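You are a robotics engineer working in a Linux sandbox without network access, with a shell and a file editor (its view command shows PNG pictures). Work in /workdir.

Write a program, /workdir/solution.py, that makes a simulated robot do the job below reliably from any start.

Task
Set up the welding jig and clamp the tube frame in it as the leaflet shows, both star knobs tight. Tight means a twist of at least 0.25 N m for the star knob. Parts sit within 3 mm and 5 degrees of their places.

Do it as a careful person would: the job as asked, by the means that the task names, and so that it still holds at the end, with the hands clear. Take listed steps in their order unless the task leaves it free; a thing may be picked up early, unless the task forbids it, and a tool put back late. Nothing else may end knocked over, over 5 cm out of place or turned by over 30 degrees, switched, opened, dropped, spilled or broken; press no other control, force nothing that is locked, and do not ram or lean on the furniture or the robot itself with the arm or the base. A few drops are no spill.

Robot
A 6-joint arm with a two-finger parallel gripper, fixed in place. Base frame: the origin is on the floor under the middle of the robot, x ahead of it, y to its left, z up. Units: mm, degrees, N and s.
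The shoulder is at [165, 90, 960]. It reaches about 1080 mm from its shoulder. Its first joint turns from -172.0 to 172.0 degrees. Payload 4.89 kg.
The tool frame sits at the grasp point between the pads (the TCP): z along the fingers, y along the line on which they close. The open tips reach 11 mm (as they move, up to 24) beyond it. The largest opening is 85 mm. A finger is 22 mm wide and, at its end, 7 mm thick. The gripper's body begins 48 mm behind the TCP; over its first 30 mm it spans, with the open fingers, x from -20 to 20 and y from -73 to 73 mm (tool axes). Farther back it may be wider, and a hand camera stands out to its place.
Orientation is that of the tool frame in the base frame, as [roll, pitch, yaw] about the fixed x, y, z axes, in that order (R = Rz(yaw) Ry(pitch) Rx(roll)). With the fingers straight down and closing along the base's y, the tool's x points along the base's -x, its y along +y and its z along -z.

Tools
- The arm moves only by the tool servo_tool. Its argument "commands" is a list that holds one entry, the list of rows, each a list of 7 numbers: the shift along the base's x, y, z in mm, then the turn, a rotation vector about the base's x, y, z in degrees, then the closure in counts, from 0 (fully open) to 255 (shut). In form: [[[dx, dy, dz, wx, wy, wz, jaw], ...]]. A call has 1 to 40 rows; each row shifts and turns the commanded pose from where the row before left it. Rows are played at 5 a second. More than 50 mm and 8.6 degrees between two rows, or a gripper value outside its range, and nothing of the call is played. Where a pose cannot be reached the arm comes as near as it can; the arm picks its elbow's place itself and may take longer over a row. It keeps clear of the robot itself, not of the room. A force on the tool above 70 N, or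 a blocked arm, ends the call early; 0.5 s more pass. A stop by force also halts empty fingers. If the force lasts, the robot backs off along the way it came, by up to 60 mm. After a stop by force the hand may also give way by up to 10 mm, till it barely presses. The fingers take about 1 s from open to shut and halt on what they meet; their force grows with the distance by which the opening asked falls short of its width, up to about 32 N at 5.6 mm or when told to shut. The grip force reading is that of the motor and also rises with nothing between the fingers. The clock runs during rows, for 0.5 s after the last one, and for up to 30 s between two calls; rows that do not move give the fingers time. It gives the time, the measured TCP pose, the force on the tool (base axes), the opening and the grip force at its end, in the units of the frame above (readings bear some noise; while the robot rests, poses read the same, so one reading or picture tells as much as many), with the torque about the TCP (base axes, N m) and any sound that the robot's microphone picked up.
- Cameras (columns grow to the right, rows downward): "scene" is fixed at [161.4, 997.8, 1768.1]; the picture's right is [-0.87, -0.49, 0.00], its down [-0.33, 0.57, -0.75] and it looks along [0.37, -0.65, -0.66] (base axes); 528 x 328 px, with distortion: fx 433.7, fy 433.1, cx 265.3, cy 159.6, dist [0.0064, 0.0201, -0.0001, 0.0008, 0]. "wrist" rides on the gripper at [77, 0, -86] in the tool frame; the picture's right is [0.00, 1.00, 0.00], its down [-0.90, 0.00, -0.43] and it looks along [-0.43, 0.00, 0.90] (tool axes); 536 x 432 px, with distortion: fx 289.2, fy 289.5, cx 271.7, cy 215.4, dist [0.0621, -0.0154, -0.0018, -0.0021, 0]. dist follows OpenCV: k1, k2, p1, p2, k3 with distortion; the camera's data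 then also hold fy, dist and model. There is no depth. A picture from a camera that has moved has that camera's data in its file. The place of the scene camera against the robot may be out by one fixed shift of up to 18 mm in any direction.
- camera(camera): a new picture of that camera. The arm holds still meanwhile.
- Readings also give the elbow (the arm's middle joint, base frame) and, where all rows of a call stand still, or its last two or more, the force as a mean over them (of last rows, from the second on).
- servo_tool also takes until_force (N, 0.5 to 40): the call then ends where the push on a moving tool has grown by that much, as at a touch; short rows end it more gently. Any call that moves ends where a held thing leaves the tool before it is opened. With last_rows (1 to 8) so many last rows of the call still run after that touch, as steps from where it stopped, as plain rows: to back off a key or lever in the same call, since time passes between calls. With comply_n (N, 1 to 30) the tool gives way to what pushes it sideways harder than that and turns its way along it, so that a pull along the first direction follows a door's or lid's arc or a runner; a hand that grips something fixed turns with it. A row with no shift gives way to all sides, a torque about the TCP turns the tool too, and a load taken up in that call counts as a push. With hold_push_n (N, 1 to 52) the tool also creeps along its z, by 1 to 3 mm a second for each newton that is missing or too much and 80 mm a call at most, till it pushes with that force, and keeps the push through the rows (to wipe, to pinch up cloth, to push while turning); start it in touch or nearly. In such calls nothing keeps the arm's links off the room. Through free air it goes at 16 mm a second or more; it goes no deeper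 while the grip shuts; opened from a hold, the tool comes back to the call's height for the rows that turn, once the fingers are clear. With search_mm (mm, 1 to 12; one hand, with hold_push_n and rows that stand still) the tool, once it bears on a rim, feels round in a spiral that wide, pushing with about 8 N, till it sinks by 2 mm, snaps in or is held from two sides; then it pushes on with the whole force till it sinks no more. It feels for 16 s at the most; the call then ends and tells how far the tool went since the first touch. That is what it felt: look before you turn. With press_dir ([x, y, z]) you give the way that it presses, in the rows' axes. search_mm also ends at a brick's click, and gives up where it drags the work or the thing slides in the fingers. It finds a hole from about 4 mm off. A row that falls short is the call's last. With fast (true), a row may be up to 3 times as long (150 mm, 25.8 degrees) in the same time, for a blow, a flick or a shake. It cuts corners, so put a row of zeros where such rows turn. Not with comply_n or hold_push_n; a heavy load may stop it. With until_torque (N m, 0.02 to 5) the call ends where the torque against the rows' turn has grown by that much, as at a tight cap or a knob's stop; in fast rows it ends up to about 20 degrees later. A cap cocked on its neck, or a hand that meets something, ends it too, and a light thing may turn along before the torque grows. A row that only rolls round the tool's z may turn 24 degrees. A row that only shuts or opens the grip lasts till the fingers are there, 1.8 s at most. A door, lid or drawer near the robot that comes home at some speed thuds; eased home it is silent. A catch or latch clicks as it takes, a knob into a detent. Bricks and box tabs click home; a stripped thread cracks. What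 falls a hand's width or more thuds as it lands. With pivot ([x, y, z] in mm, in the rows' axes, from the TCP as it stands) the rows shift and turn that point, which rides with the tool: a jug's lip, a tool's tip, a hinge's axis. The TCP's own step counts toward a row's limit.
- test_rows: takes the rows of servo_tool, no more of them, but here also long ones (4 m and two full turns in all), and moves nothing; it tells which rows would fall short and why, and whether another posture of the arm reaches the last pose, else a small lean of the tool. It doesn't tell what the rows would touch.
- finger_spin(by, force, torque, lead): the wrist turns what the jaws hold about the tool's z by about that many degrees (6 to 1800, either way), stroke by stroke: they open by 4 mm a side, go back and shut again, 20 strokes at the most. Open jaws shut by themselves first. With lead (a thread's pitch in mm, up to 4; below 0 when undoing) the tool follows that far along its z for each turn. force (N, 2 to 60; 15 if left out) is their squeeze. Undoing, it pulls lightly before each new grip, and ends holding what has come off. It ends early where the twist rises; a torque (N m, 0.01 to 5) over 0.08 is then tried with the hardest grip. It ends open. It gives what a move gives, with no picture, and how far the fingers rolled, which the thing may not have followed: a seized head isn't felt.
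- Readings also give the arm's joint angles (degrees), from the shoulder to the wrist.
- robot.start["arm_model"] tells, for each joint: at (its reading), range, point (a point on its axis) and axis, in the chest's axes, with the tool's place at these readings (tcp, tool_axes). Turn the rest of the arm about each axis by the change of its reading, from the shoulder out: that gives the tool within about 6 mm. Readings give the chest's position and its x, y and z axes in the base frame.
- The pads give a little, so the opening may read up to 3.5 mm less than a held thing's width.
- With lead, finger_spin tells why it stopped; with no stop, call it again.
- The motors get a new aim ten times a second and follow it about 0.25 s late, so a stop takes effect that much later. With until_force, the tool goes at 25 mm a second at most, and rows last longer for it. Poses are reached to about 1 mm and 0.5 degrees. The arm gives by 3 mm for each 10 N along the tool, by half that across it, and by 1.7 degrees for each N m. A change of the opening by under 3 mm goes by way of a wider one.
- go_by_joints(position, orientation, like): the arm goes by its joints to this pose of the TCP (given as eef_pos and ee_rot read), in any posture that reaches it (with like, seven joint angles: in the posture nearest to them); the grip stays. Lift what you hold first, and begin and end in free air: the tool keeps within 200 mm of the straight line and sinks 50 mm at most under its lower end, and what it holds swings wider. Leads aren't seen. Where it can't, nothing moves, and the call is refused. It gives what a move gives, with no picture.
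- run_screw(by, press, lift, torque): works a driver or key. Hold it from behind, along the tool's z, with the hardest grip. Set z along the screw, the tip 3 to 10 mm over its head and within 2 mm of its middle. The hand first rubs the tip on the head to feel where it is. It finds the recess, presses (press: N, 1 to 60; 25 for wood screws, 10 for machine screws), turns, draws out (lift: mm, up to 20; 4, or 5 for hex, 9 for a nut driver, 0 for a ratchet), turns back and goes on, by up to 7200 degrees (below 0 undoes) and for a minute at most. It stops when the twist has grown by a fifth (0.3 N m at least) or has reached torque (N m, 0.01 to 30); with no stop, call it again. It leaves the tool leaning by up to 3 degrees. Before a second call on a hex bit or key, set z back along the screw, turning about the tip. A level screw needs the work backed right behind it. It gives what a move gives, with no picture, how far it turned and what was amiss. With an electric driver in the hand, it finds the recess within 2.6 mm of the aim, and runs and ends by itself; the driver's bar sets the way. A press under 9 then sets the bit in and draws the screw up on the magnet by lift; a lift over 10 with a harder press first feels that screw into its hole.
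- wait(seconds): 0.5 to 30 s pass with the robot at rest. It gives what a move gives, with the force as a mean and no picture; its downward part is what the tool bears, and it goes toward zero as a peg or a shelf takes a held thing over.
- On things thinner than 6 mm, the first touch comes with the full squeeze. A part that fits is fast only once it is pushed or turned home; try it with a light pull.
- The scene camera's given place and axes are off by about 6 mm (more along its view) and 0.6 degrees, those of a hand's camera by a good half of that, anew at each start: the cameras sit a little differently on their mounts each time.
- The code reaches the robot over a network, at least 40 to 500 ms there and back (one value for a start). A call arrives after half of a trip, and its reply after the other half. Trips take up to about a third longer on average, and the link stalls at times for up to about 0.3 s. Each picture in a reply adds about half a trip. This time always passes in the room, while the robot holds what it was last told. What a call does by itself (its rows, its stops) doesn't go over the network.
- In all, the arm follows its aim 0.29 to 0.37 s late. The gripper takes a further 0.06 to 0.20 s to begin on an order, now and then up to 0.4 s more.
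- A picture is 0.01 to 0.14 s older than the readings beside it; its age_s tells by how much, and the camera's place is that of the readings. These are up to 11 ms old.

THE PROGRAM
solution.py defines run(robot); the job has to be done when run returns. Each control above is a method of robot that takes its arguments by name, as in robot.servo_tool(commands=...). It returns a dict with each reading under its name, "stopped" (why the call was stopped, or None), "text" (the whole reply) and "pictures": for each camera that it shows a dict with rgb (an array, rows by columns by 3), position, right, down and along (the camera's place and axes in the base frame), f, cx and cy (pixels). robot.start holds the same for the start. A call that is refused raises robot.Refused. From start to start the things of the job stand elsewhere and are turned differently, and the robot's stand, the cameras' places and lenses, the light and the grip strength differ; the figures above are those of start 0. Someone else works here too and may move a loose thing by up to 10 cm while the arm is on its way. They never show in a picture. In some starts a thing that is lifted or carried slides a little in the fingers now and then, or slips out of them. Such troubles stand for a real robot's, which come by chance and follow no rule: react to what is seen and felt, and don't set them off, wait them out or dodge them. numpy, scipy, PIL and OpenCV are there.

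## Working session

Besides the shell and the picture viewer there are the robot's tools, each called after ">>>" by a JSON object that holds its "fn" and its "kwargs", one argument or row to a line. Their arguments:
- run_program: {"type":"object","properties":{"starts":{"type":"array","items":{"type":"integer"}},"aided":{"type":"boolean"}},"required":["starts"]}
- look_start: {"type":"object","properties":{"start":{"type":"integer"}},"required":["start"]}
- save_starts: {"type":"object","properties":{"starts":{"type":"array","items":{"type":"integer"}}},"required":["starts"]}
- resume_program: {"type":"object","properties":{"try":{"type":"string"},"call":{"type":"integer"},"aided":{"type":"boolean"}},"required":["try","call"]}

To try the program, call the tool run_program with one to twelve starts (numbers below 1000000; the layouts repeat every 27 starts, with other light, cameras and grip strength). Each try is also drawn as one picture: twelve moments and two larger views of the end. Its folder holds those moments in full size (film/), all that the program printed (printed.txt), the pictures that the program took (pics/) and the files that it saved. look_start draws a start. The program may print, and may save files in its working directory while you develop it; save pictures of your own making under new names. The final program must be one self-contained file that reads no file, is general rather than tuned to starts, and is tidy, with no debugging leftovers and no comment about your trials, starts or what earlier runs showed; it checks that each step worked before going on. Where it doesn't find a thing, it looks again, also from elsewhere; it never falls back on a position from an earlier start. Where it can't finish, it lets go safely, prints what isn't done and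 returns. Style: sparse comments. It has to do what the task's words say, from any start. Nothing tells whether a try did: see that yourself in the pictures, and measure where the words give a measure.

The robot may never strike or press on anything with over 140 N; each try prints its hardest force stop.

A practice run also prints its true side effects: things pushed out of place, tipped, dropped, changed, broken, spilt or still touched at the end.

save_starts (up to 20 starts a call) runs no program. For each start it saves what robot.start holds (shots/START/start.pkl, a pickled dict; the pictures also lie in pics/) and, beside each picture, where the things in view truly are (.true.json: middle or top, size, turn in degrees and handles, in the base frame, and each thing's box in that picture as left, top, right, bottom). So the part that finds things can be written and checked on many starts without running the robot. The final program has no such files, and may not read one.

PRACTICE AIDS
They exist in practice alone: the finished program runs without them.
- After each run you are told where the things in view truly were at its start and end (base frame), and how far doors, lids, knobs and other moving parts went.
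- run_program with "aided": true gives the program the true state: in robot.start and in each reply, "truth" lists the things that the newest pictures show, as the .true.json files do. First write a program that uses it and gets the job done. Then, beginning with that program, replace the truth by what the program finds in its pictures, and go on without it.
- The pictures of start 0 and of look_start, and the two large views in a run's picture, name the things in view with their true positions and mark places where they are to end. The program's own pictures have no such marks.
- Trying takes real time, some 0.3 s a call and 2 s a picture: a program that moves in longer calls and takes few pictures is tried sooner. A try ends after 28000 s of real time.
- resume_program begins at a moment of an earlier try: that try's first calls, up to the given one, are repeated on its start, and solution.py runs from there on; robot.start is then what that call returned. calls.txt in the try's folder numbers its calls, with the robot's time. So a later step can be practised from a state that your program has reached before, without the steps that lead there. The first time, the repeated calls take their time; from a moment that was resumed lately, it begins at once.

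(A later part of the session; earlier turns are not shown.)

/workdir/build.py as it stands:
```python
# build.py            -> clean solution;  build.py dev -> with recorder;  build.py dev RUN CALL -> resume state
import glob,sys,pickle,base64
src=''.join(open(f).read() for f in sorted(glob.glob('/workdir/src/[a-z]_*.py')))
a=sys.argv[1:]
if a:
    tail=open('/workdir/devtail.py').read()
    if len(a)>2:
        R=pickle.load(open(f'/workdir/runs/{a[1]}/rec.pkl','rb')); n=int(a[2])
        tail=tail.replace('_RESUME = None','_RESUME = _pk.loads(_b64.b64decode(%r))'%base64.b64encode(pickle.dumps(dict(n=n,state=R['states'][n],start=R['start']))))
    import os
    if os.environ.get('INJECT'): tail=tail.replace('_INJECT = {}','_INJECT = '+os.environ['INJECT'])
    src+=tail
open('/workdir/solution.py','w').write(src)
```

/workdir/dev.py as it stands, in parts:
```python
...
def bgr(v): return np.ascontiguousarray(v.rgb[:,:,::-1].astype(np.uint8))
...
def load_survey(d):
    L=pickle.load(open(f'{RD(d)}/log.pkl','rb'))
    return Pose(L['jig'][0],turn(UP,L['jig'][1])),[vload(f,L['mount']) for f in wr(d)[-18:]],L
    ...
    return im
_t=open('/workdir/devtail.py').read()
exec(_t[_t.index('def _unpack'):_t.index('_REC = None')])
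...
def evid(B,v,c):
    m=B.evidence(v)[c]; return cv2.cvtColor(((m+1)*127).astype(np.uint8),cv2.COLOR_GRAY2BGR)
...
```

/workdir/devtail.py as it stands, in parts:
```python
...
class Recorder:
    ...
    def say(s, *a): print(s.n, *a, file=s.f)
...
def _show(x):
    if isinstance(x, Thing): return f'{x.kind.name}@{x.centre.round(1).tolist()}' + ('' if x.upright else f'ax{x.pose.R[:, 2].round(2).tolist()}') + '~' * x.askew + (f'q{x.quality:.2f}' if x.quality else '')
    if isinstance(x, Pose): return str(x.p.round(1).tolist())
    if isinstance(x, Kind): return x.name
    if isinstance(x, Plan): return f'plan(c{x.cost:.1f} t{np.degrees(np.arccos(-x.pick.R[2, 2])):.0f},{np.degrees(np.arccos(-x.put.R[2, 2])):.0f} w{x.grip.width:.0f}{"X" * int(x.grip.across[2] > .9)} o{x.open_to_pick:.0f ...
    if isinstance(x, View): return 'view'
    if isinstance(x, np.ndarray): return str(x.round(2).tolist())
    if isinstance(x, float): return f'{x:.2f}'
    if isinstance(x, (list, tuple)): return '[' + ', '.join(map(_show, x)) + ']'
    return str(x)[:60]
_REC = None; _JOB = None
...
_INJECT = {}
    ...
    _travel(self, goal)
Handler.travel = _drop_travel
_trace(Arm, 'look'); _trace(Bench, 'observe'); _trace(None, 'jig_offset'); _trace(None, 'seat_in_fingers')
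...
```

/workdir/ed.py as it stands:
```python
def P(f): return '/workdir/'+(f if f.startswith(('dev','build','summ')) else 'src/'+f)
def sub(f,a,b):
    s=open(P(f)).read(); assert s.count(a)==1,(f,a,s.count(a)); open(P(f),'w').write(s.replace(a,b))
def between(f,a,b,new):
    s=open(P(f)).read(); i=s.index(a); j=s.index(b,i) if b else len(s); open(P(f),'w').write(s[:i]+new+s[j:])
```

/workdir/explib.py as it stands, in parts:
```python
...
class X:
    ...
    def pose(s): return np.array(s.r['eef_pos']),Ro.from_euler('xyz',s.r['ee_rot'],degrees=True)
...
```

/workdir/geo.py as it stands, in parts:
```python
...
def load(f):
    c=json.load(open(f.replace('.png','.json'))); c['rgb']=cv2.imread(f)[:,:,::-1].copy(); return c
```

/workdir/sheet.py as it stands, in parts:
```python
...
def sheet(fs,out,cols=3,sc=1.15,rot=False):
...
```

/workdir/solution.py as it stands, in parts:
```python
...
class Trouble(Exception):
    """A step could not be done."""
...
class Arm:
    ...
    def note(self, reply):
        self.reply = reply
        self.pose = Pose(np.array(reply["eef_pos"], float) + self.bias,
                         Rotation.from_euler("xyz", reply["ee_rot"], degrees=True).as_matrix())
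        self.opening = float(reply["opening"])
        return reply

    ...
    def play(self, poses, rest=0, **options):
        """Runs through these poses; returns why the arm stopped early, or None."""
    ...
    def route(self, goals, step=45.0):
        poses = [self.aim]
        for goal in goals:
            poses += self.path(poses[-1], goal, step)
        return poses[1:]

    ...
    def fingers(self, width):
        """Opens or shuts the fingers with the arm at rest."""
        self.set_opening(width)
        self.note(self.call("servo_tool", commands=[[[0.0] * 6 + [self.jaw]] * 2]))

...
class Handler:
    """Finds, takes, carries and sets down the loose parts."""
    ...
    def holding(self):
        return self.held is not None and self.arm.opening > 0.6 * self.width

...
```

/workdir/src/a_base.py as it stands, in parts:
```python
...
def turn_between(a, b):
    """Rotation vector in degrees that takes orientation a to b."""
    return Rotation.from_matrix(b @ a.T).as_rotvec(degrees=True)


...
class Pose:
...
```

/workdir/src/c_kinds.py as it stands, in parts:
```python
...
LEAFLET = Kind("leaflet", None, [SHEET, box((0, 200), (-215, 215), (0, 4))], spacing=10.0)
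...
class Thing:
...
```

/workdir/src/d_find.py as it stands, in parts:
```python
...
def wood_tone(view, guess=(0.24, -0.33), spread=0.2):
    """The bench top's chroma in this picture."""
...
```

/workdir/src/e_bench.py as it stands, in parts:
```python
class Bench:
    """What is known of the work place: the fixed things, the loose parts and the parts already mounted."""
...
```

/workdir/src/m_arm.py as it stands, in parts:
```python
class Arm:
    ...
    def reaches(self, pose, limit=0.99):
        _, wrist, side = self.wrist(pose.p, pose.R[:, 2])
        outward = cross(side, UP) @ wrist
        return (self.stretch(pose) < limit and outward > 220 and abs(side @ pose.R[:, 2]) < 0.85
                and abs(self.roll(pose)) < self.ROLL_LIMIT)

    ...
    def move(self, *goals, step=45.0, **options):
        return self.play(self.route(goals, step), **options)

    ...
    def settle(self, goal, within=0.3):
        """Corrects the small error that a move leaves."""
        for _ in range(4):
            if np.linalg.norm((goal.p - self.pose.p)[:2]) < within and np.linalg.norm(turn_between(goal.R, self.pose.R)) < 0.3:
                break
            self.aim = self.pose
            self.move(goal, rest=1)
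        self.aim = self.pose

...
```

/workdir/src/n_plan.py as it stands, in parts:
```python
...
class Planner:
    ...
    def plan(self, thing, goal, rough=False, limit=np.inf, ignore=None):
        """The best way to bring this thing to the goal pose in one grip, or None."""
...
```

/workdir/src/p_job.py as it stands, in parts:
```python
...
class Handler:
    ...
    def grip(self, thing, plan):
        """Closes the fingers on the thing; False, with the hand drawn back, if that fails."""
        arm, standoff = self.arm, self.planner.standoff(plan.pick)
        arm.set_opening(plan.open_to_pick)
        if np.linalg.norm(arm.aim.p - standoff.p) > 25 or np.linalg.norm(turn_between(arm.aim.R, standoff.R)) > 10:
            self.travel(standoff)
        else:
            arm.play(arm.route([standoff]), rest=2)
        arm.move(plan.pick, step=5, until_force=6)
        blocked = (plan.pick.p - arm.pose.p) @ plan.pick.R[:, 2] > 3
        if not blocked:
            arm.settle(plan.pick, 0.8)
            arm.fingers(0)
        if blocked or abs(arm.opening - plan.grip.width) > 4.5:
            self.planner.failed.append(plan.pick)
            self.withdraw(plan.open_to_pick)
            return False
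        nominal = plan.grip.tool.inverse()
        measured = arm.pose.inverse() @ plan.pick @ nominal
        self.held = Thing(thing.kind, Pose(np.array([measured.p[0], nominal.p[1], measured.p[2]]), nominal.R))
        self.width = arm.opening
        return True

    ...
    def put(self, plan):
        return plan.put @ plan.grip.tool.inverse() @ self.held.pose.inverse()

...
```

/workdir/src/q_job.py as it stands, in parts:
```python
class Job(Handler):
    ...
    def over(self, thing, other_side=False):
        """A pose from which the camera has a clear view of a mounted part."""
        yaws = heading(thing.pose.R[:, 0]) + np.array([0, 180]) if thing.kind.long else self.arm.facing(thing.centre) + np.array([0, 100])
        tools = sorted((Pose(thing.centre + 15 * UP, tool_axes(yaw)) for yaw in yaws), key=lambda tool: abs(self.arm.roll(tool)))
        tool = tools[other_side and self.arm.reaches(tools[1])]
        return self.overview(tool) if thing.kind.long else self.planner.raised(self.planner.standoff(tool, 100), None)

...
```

```bash
cd /workdir && python - <<'E'
import pickle
R=pickle.load(open('runs/013_start8/rec.pkl','rb'))
for n in (557,558,559): print(n,R['calls'][n-1][2]['text'][:600],'\n')
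E
grep -A30 '^567 ! take' runs/013_start8/log.txt | cut -c1-200 | head -40; echo; grep -B14 -A22 '^347 < lower' runs/013_start17/log.txt | cut -c1-420
```

```text
557 time: 1074.0
eef_pos: [620.2, 279.8, 842.7]
ee_rot: [-179.7, 0.0, -165.0]
force: [0.7, -0.4, -1.0]
mean force: [0.18, -0.35, 0.08]
moment: [-0.02, -0.01, 0.04]
opening: 38.1
grip_force: 0.2
joint angles: [14.3, 29.1, 0.0, 99.8, 128.9, 90.3, -0.7]
elbow: [259.8, 61.2, 1333.7]
joints allow a turn about the tool's z of: [170.0, -170.0]
chest position: [-0.0, -0.0, 960.0]
chest axes: [[1.0, 0.0, 0.0], [0.0, 1.0, 0.0], [0.0, 0.0, 1.0]] 

558 time: 1077.8
eef_pos: [620.1, 278.4, 771.4]
ee_rot: [179.9, 0.3, -165.1]
force: [0.0, 1.2, 0.3]
moment: [0.0, 0.01, 0.01]
opening: 38.1
grip_force: 0.1
joint angles: [14.0, 35.7, 0.0, 102.4, 138.4, 89.9, -0.9]
elbow: [297.6, 69.6, 1304.2]
joints allow a turn about the tool's z of: [170.0, -170.0]
chest position: [-0.0, -0.0, 960.0]
chest axes: [[1.0, 0.0, 0.0], [0.0, 1.0, 0.0], [0.0, 0.0, 1.0]] 

559 time: 1078.9
eef_pos: [620.1, 278.5, 771.6]
ee_rot: [179.9, 0.3, -165.0]
force: [-0.4, 0.0, 0.3]
mean force: [0.15, 0.04, 0.11]
moment: [0.01, -0.03, -0.02]
opening: 38.1
grip_force: 0.1
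joint angles: [14.0, 35.7, 0.0, 102.4, 138.4, 89.9, -0.9]
elbow: [297.6, 69.6, 1304.2]
joints allow a turn about the tool's z of: [170.0, -170.0]
chest position: [-0.0, -0.0, 960.0]
chest axes: [[1.0, 0.0, 0.0], [0.0, 1.0, 0.0], [0.0, 0.0, 1.0]] 

567 ! take the fingers missed the washer
567 ! mount the fingers missed the washer
567 > recover
567 > search short tube
567 > search locating pin
567 > search hinge barrel
567 > search bridge clamp
567 > search washer
567 > mount washer [0.0, -50.0, 37.0]
567 > choose washer [749.8, -150.8, 809.5]
567 < choose washer@[620.5, 279.1, 745.5]q1.00
567 > take washer@[620.5, 279.1, 745.5]q1.00 [749.8, -150.8, 809.5]
567 > inspect washer@[620.5, 279.1, 745.5]q1.00 [620.5, 279.1, 843.5]
568 servo n4 d[-29.6, -7.1, -49.5] j1  -> t1097 [618.0, 278.2, 842.8] [-179.9, 0.0, 179.9] F[-0.4, 0.8, 0.1] M[0.01, 0.03, -0.01] o85.3 
569 cam
569 < observe []
569 > grip washer@[620.7, 279.0, 745.5]q1.00 plan(c2.1 t0,0 w24 o38,32)
570 servo n3 d[1.2, 0.6, 0.3] j140  -> t1099 [619.5, 278.1, 843.4] [-179.9, 0.1, 179.9] F[-0.3, 0.3, -1.1] M[0.02, 0.01, 0.0] o38.3 
571 servo n16 d[0.3, 0.7, -75.0] j140 until_force=6 -> t1103 [620.2, 278.3, 769.3] [-179.9, 0.1, 179.9] F[-0.8, 0.0, -0.6] M[0.02, 0.01, 0.0] o38.3 
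572 servo n2 d[-0.0, 1.3, -1.0] j140  -> t1104 [620.3, 279.8, 768.6] [179.8, -0.2, -179.7] F[-0.1, -0.1, 0.0] M[0.01, 0.0, 0.0] o38.3 
573 servo n2 d[-0.1, -0.2, -0.3] j140  -> t1106 [619.8, 280.3, 768.1] [-179.9, 0.1, 179.9] F[0.7, 0.7, 0.9] M[0.0, 0.02, 0.01] o38.3 
574 servo n2 d[0.4, -0.7, 0.2] j140  -> t1107 [620.8, 279.5, 768.0] [-179.9, 0.1, 179.9] F[0.1, -0.4, 0.1] M[0.0, -0.01, 0.0] o38.3 
575 servo n2 d[0.0, 0.0, 0.0] j253  -> t1108 [620.8, 279.5, 768.2] [-179.9, 0.1, 179.9] F[0.4, 0.3, -0.2] M[0.03, 0.02, 0.04] o23.5 
575 < grip True
575 < take plan(c2.1 t0,0 w24 o38,32)
575 > insert plan(c2.1 t0,0 w24 o38,32)
576 servo n30 d[128.5, -429.7, 107.3] j253  -> t1115 [750.6, -150.3, 875.1] [179.6, 0.1, 149.9] F[-0.1, -0.5, -0.4] M[-0.04, 0.0, -0.01] o23.5 
576 > aim_load plan(c2.1 t0,0 w24 o38,32)
577 cam
577 < seat_in_fingers [0.5, -0.0, 27.9]
577 < jig_offset [-0.05, 0.01, 0.0]

339 servo n28 d[14.2, 367.3, 54.2] j253  -> t716 [751.4, 41.5, 866.8] [179.8, 0.0, 90.2] F[-0.7, -0.2, -0.6] M[-0.04, 0.0, 0.0] o12.0 
340 wait n0 d[0.0, 0.0, 0.0] j0 seconds=1.0 -> t718 [751.3, 41.6, 866.9] [179.8, 0.0, 90.2] F[-0.5, -0.7, -2.5] M[-0.03, -0.01, 0.03] o12.0 
340 > aim_load plan(c1.6 t0,0 w11 o25,19)
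341 cam
341 < seat_in_fingers [-4.0, -0.0, 70.5]
341 < jig_offset [0.17, 0.24, 0.0]
341 < aim_load [749.7, 37.1, 822.1]
341 > lower [749.7, 37.1, 822.1] 24 12
342 servo n3 d[-0.6, -6.0, -20.2] j253 until_force=8 -> t721 [750.9, 35.8, 846.4] [-179.9, -13.3, 90.0] F[0.1, 0.4, -0.5] M[-0.02, 0.01, -0.02] o12.0 
343 servo n2 d[-0.9, 1.7, -0.5] j253  -> t722 [749.2, 37.2, 846.0] [179.8, -12.8, 90.1] F[-0.3, 0.1, -1.3] M[-0.01, 0.0, 0.01] o12.0 
344 servo n2 d[0.8, 0.3, -0.1] j253  -> t723 [749.1, 38.4, 845.9] [-179.8, -13.0, 90.0] F[0.1, -1.5, -0.8] M[-0.08, 0.03, 0.01] o12.0 
345 servo n2 d[0.9, -0.9, -0.0] j253  -> t725 [749.1, 38.5, 844.9] [-179.9, -13.1, 90.0] F[-0.1, 0.1, -0.9] M[-0.05, 0.0, 0.0] o12.0 
346 servo n2 d[0.9, -1.0, 1.0] j253  -> t726 [750.8, 37.1, 845.6] [-179.9, -13.2, 90.0] F[-0.1, -0.9, -0.6] M[0.01, 0.01, -0.01] o12.0 
347 servo n15 d[-0.8, 0.4, -35.7] j253 until_force=8 -> t728 [750.4, 37.0, 839.7] [-179.9, -13.0, 90.0] F[-0.7, -1.1, 0.1] M[-0.04, -0.04, 0.0] o12.0 stopped in row 6: the force on the tool changed by as much as was asked; the commanded pose now lies on the row's line, as far along as the tool got
347 < lower 17.83
347 > feel_in [749.7, 37.1, 822.1]
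348 servo n3 d[0.0, 0.0, 0.0] j253 hold_push_n=10 search_mm=4 press_dir=[0, 0, -1] -> t746 [753.1, 39.0, 837.1] [-180.0, -13.4, 92.9] F[-2.6, 2.1, 5.5] M[0.09, 0.1, 0.02] o11.7  "time: 745.8\neef_pos: [753.1, 39.0, 837.1]\nee_rot: [-180.0, -13.4, 92.9]\nforce: [-2.6, 2.1, 5.5]\nmean force: [-0.25, -1.81, 7.12]\nmoment: [0.09, 0.1, 0.02]\nopening: 11.7\ngrip_force: 20.1\njoint angles: [-12.5, 37.4, 0.0, 86.5, 120.3, 7
349 servo n11 d[0.0, 0.0, -27.2] j253 until_force=8 -> t747 [753.8, 38.4, 835.5] [179.9, -13.0, 92.5] F[-0.5, -1.5, -0.8] M[-0.09, 0.01, 0.01] o11.7 stopped in row 3: the force on the tool changed by as much as was asked; the commanded pose now lies on the row's line, as far along as the tool got
349 < feel_in 13.63
349 < insert [749.7, 37.1, 822.1]
350 servo n2 d[0.0, 0.0, 0.0] j195  -> t749 [753.3, 38.7, 835.8] [179.8, -13.0, 92.5] F[0.2, 0.4, -0.3] M[0.0, 0.0, -0.01] o20.2 
351 servo n3 d[0.2, -6.7, 29.2] j195  -> t750 [752.2, 33.2, 865.9] [179.8, -13.0, 92.5] F[-0.5, -0.2, 0.7] M[0.0, 0.02, -0.01] o20.2 
352 servo n2 d[0.3, -10.1, 43.8] j195  -> t752 [752.2, 22.3, 908.9] [179.8, -13.0, 92.5] F[0.3, -0.1, -0.7] M[-0.01, 0.01, 0.01] o20.2 
352 > true_up locating pin@[749.6, 48.9, 785.5] 1.60
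352 > measure locating pin@[749.6, 48.9, 785.5]
353 servo n14 d[-3.0, 27.0, -8.8] j1  -> t756 [749.9, 48.1, 900.7] [179.8, 0.2, -176.3] F[0.6, 0.4, 0.0] M[-0.05, 0.0, 0.02] o85.0 
354 cam
354 < jig_offset [0.21, 0.12, 0.0]
354 < seat_on_jig 0.29
354 Traceback (most recent call last):
  File "solution.py", line 1923, in run
    try: _run(_REC)
         ~~~~^^^^^^
  File "solution.py", line 1817, in run
    trouble = job.do()
  File "solution.py", line 1876, in g
    try: r = f(*a, **k)
```

```bash
cd /workdir && python - <<'E'
from ed import *
sub('q_job.py','tool = tools[other_side and self.arm.reaches(tools[1])]','tool = tools[1] if other_side and self.arm.reaches(tools[1]) else tools[0]')
sub('p_job.py','''        arm.move(plan.pick, step=5, until_force=6)
        blocked = (plan.pick.p - arm.pose.p) @ plan.pick.R[:, 2] > 3
''','''        blocked = arm.move(plan.pick, step=5, until_force=6) and (plan.pick.p - arm.pose.p) @ plan.pick.R[:, 2] > 3
''')
sub('m_arm.py','''            if np.linalg.norm((goal.p - self.pose.p)[:2]) < within and np.linalg.norm(turn_between(goal.R, self.pose.R)) < 0.3:
''','''            error = goal.p - self.pose.p
            if np.hypot(*error[:2]) < within and abs(error[2]) < 2 and np.linalg.norm(turn_between(goal.R, self.pose.R)) < 0.3:
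''')
sub('devtail.py','np.degrees(np.arccos(-x.pick.R[2, 2])):.0f},{np.degrees(np.arccos(-x.put.R[2, 2])):.0f}','np.degrees(np.arccos(min(-x.pick.R[2, 2], 1))):.0f},{np.degrees(np.arccos(min(-x.put.R[2, 2], 1))):.0f}')
E
ls data data/010_start5/pics | head -60; cat t6.py | head -30
```

```text
data:
010_start12
010_start13
010_start17
010_start21
010_start22
010_start4
010_start5
010_start7

data/010_start5/pics:
000_scene.json
000_scene.png
000_wrist.json
000_wrist.png
002_wrist.json
002_wrist.png
004_wrist.json
004_wrist.png
007_wrist.json
007_wrist.png
009_wrist.json
009_wrist.png
012_wrist.json
012_wrist.png
014_wrist.json
014_wrist.png
017_wrist.json
017_wrist.png
019_wrist.json
019_wrist.png
022_wrist.json
022_wrist.png
024_wrist.json
024_wrist.png
026_wrist.json
026_wrist.png
029_wrist.json
029_wrist.png
031_wrist.json
031_wrist.png
033_wrist.json
033_wrist.png
036_wrist.json
036_wrist.png
038_wrist.json
038_wrist.png
040_wrist.json
040_wrist.png
043_wrist.json
043_wrist.png
045_wrist.json
045_wrist.png
from dev import *
import sys,collections
for d in (sys.argv[1:] or SURV):
    jig,V,L=load_survey(d)
    B=Bench(jig,wood_tone(V[-9])); t=time.time()
    f=f'tmp/leaf_{d}.pkl'
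    try: B.leaflet=Thing(LEAFLET,Pose(*pickle.load(open(f,'rb'))))
    except Exception: B.leaflet=B.find_leaflet(V[-11]); pickle.dump((B.leaflet.pose.p,B.leaflet.pose.R),open(f,'wb'))
    t=time.time(); F=Finder(B,V[-10:]); r=F.find([RACK]); t1=time.time()-t
    B.solids+=r[:1]; B.rack=r[0]; F=Finder(B,V[-10:])
    T=F.find(KINDS)
    q=jig.inverse()@r[0].pose
    print(d,len(r),q.p.round(1),round(r[0].quality,2),dict(collections.Counter(t.kind.name for t in T)).values(),len(T),'t',round(t1,1),round(time.time()-t,1))
    tr=[x for x in L['truth'] if x]; tr=tr[-1] if tr else json.load(open(f"shots/{d.split('start')[1]}/pics/000_scene.true.json"))['things']
    out=[]
    for x in tr:
        c=[t for t in T if TN[t.kind.name]==x['name']]
        if x['name'] not in TN.values(): continue
        e=min([t.centre-x['centre'] for t in c] or [np.ones(3)*999],key=np.linalg.norm)
        if np.linalg.norm(e)>2.6: out.append((x['name'],x['centre'],e.round(1).tolist()))
    print('  ',out,[(t.kind.name,t.centre.round().tolist(),float(round(t.quality,2)),int(t.upright)) for t in T if t.quality<.7 or not t.upright])
    if sys.argv[1:]: sheet([overlay(v,T+r) for v in V[-10:]],'tmp/a.png',3,.6)
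```

```bash
cd /workdir && cat > t25.py <<'E'
from dev import *
import sys
ims=[]
for d,i in (('010_start5',-10),('010_start5',-5),('010_start17',-5),('010_start5',-13)):
    jig,V,L=load_survey(d)
    B=Bench(jig,wood_tone(V[-9])); B.leaflet=Thing(LEAFLET,Pose(*pickle.load(open(f'tmp/leaf_{d}.pkl','rb'))))
    v=V[i]; ims+=[bgr(v),evid(B,v,'steel')]
sheet(ims,'tmp/a.png',4,.8)
E
rm -f tmp/a.png; python t25.py; cat sheet.py
```

```text
import sys,cv2,numpy as np,glob
def sheet(fs,out,cols=3,sc=1.15,rot=False):
    ims=[]
    for f in fs:
        im=cv2.imread(f) if isinstance(f,str) else f
        if rot: im=im[::-1,::-1].copy()
        im=cv2.resize(im,None,fx=sc,fy=sc,interpolation=cv2.INTER_CUBIC)
        if isinstance(f,str): cv2.putText(im,f.split('/')[-1],(4,14),0,.5,(0,255,255),1)
        ims.append(im)
    h=max(i.shape[0] for i in ims);w=max(i.shape[1] for i in ims)
    ims=[cv2.copyMakeBorder(i,0,h-i.shape[0],0,w-i.shape[1],0) for i in ims]
    while len(ims)%cols: ims.append(np.zeros_like(ims[0]))
    cv2.imwrite(out,np.vstack([np.hstack(ims[r:r+cols]) for r in range(0,len(ims),cols)]))
if __name__=='__main__':
    d,a,b=sys.argv[1],int(sys.argv[2]),int(sys.argv[3])
    fs=sorted(glob.glob(d+'/pics/*wrist.png'))[a:b]
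    sheet(fs,'tmp/a.png',int(sys.argv[4]) if len(sys.argv)>4 else 3,float(sys.argv[5]) if len(sys.argv)>5 else 1.15)
```

View /workdir/tmp/a.png

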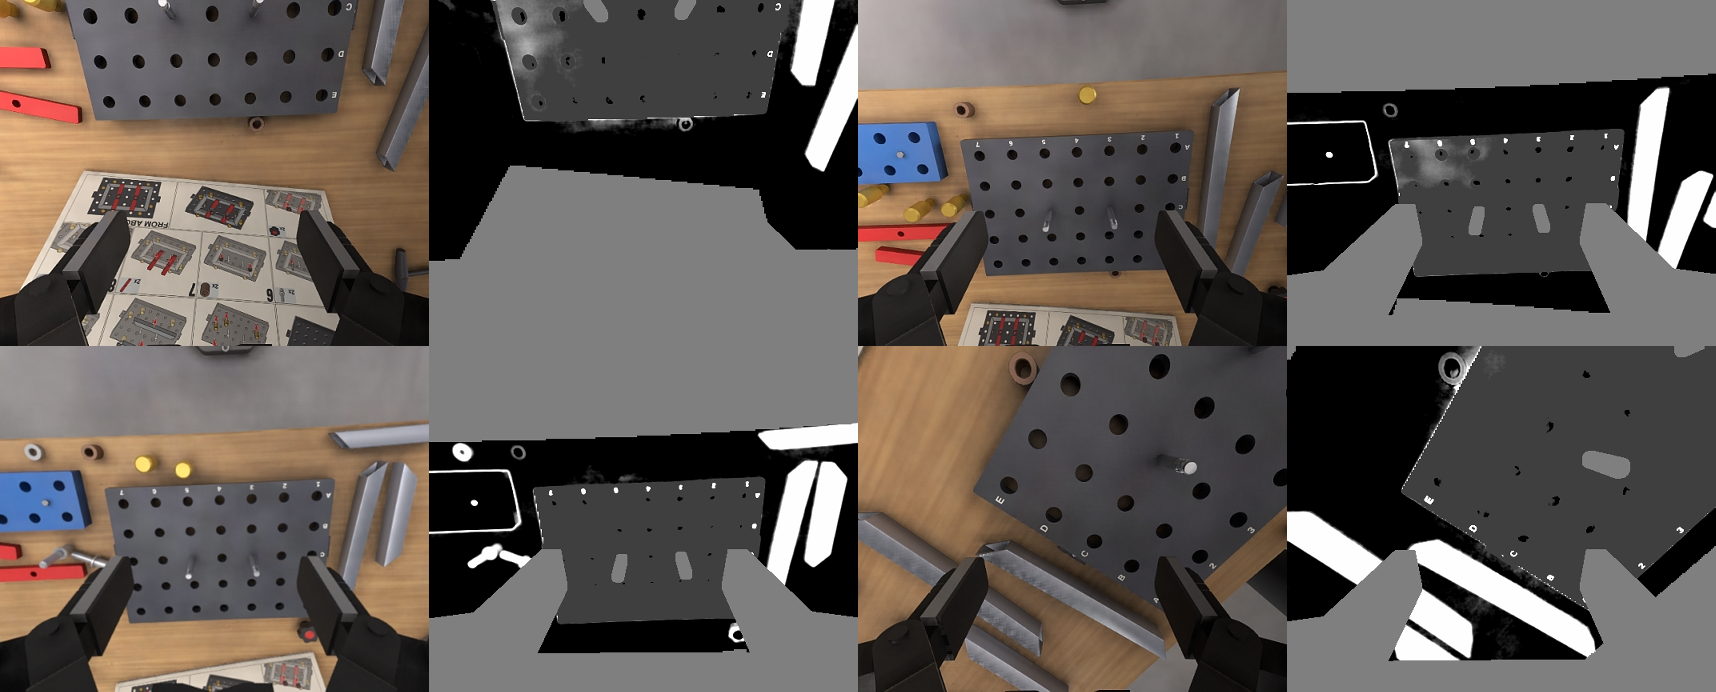

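```bash
cd /workdir && python - <<'E'
from ed import *
between('devtail.py','_INJECT = {}','Handler.travel = _drop_travel','''_INJECT = {}
_travel = Handler.travel
def _drop_travel(self, goal):
    if self.held and self.holding() and _tb.extract_stack()[-3].name == 'g' and _tb.extract_stack()[-2].name == 'insert':
        key = int(abs(sum(_REC.start.get('scene_at') or _REC.r.start['pictures']['scene']['position'])) * 10 + .5)
        rng = _REC.__dict__.setdefault('rng', np.random.default_rng(key + _INJECT.get('seed', 0)))
        todo = _INJECT.get(key, {}).get(self.held.kind.name, [])
        far = todo.pop(0) if todo else 0
        if far:
            way = self.planner.way(goal, self.held); poses = self.arm.route(way[:-1], 20); k = len(self.arm.route(way[:1], 20))
            n = int(np.clip(k + rng.random() * far / 20 if far > 0 else len(poses) + (.25 + .75 * rng.random()) * far / 20, min(k, len(poses) - 1), len(poses) - 1))
            _REC.say('INJECT', self.held.kind.name)
            if n > 30: self.arm.play(poses[:n - 10]); poses, n = poses[n - 10:], 10
            rows = [np.r_[b.p - a.p, turn_between(a.R, b.R), 255 if i < n - 1 else np.clip((85.2 - self.width - 12) / .337, 0, 255)].tolist() for i, (a, b) in enumerate(zip([self.arm.aim] + poses, poses[:n + 2]))]
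            self.arm.note(_REC.servo_tool(commands=[rows[:40]])); self.arm.aim = self.arm.pose; self.arm.fingers(self.width + 12); self.arm.fingers(0)
            raise Trouble('injected drop')
    _travel(self, goal)
''')
sub('build.py',"""    if os.environ.get('INJECT'): tail=tail.replace('_INJECT = {}','_INJECT = '+os.environ['INJECT'])
""","""    if os.environ.get('INJECT'):
        import json
        N=dict(sto='stop pin',lon='long tube',sho='short tube',loc='locating pin',bar='hinge barrel',cla='bridge clamp',was='washer',kno='star knob')
        key=lambda s:int(abs(sum(pickle.load(open(f'/workdir/shots/{s}/start.pkl','rb'))['pictures']['scene']['position']))*10+.5)
        I={(key(s) if s!='seed' else s):({N[k]:v for k,v in d.items()} if s!='seed' else d) for s,d in eval(os.environ['INJECT']).items()}
        tail=tail.replace('_INJECT = {}','_INJECT = '+repr(I))
""")
E
INJECT='{6:dict(loc=[-150,0,-150]),21:dict(was=[-150,0,-150]),11:dict(bar=[-150,0,-150]),13:dict(kno=[-150,0,100]),14:dict(cla=[-150,0,80]),15:dict(lon=[80],sho=[-150]),16:dict(sto=[0,0,-150,0,-150,0,-150]),18:dict(loc=[80],bar=[80],was=[80],kno=[80]),19:dict(lon=[0,-150],cla=[80]),20:dict(sho=[80],kno=[100,0,-100])}' python build.py dev; grep -n '^_INJECT' solution.py | cut -c1-300; python -c "import solution"
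```

```text
1885:_INJECT = {6939: {'locating pin': [-150, 0, -150]}, 35760: {'washer': [-150, 0, -150]}, 11854: {'hinge barrel': [-150, 0, -150]}, 10466: {'star knob': [-150, 0, 100]}, 28111: {'bridge clamp': [-150, 0, 80]}, 16801: {'long tube': [80], 'short tube': [-150]}, 24773: {'stop pin': [0, 0, -150, 0, -
```

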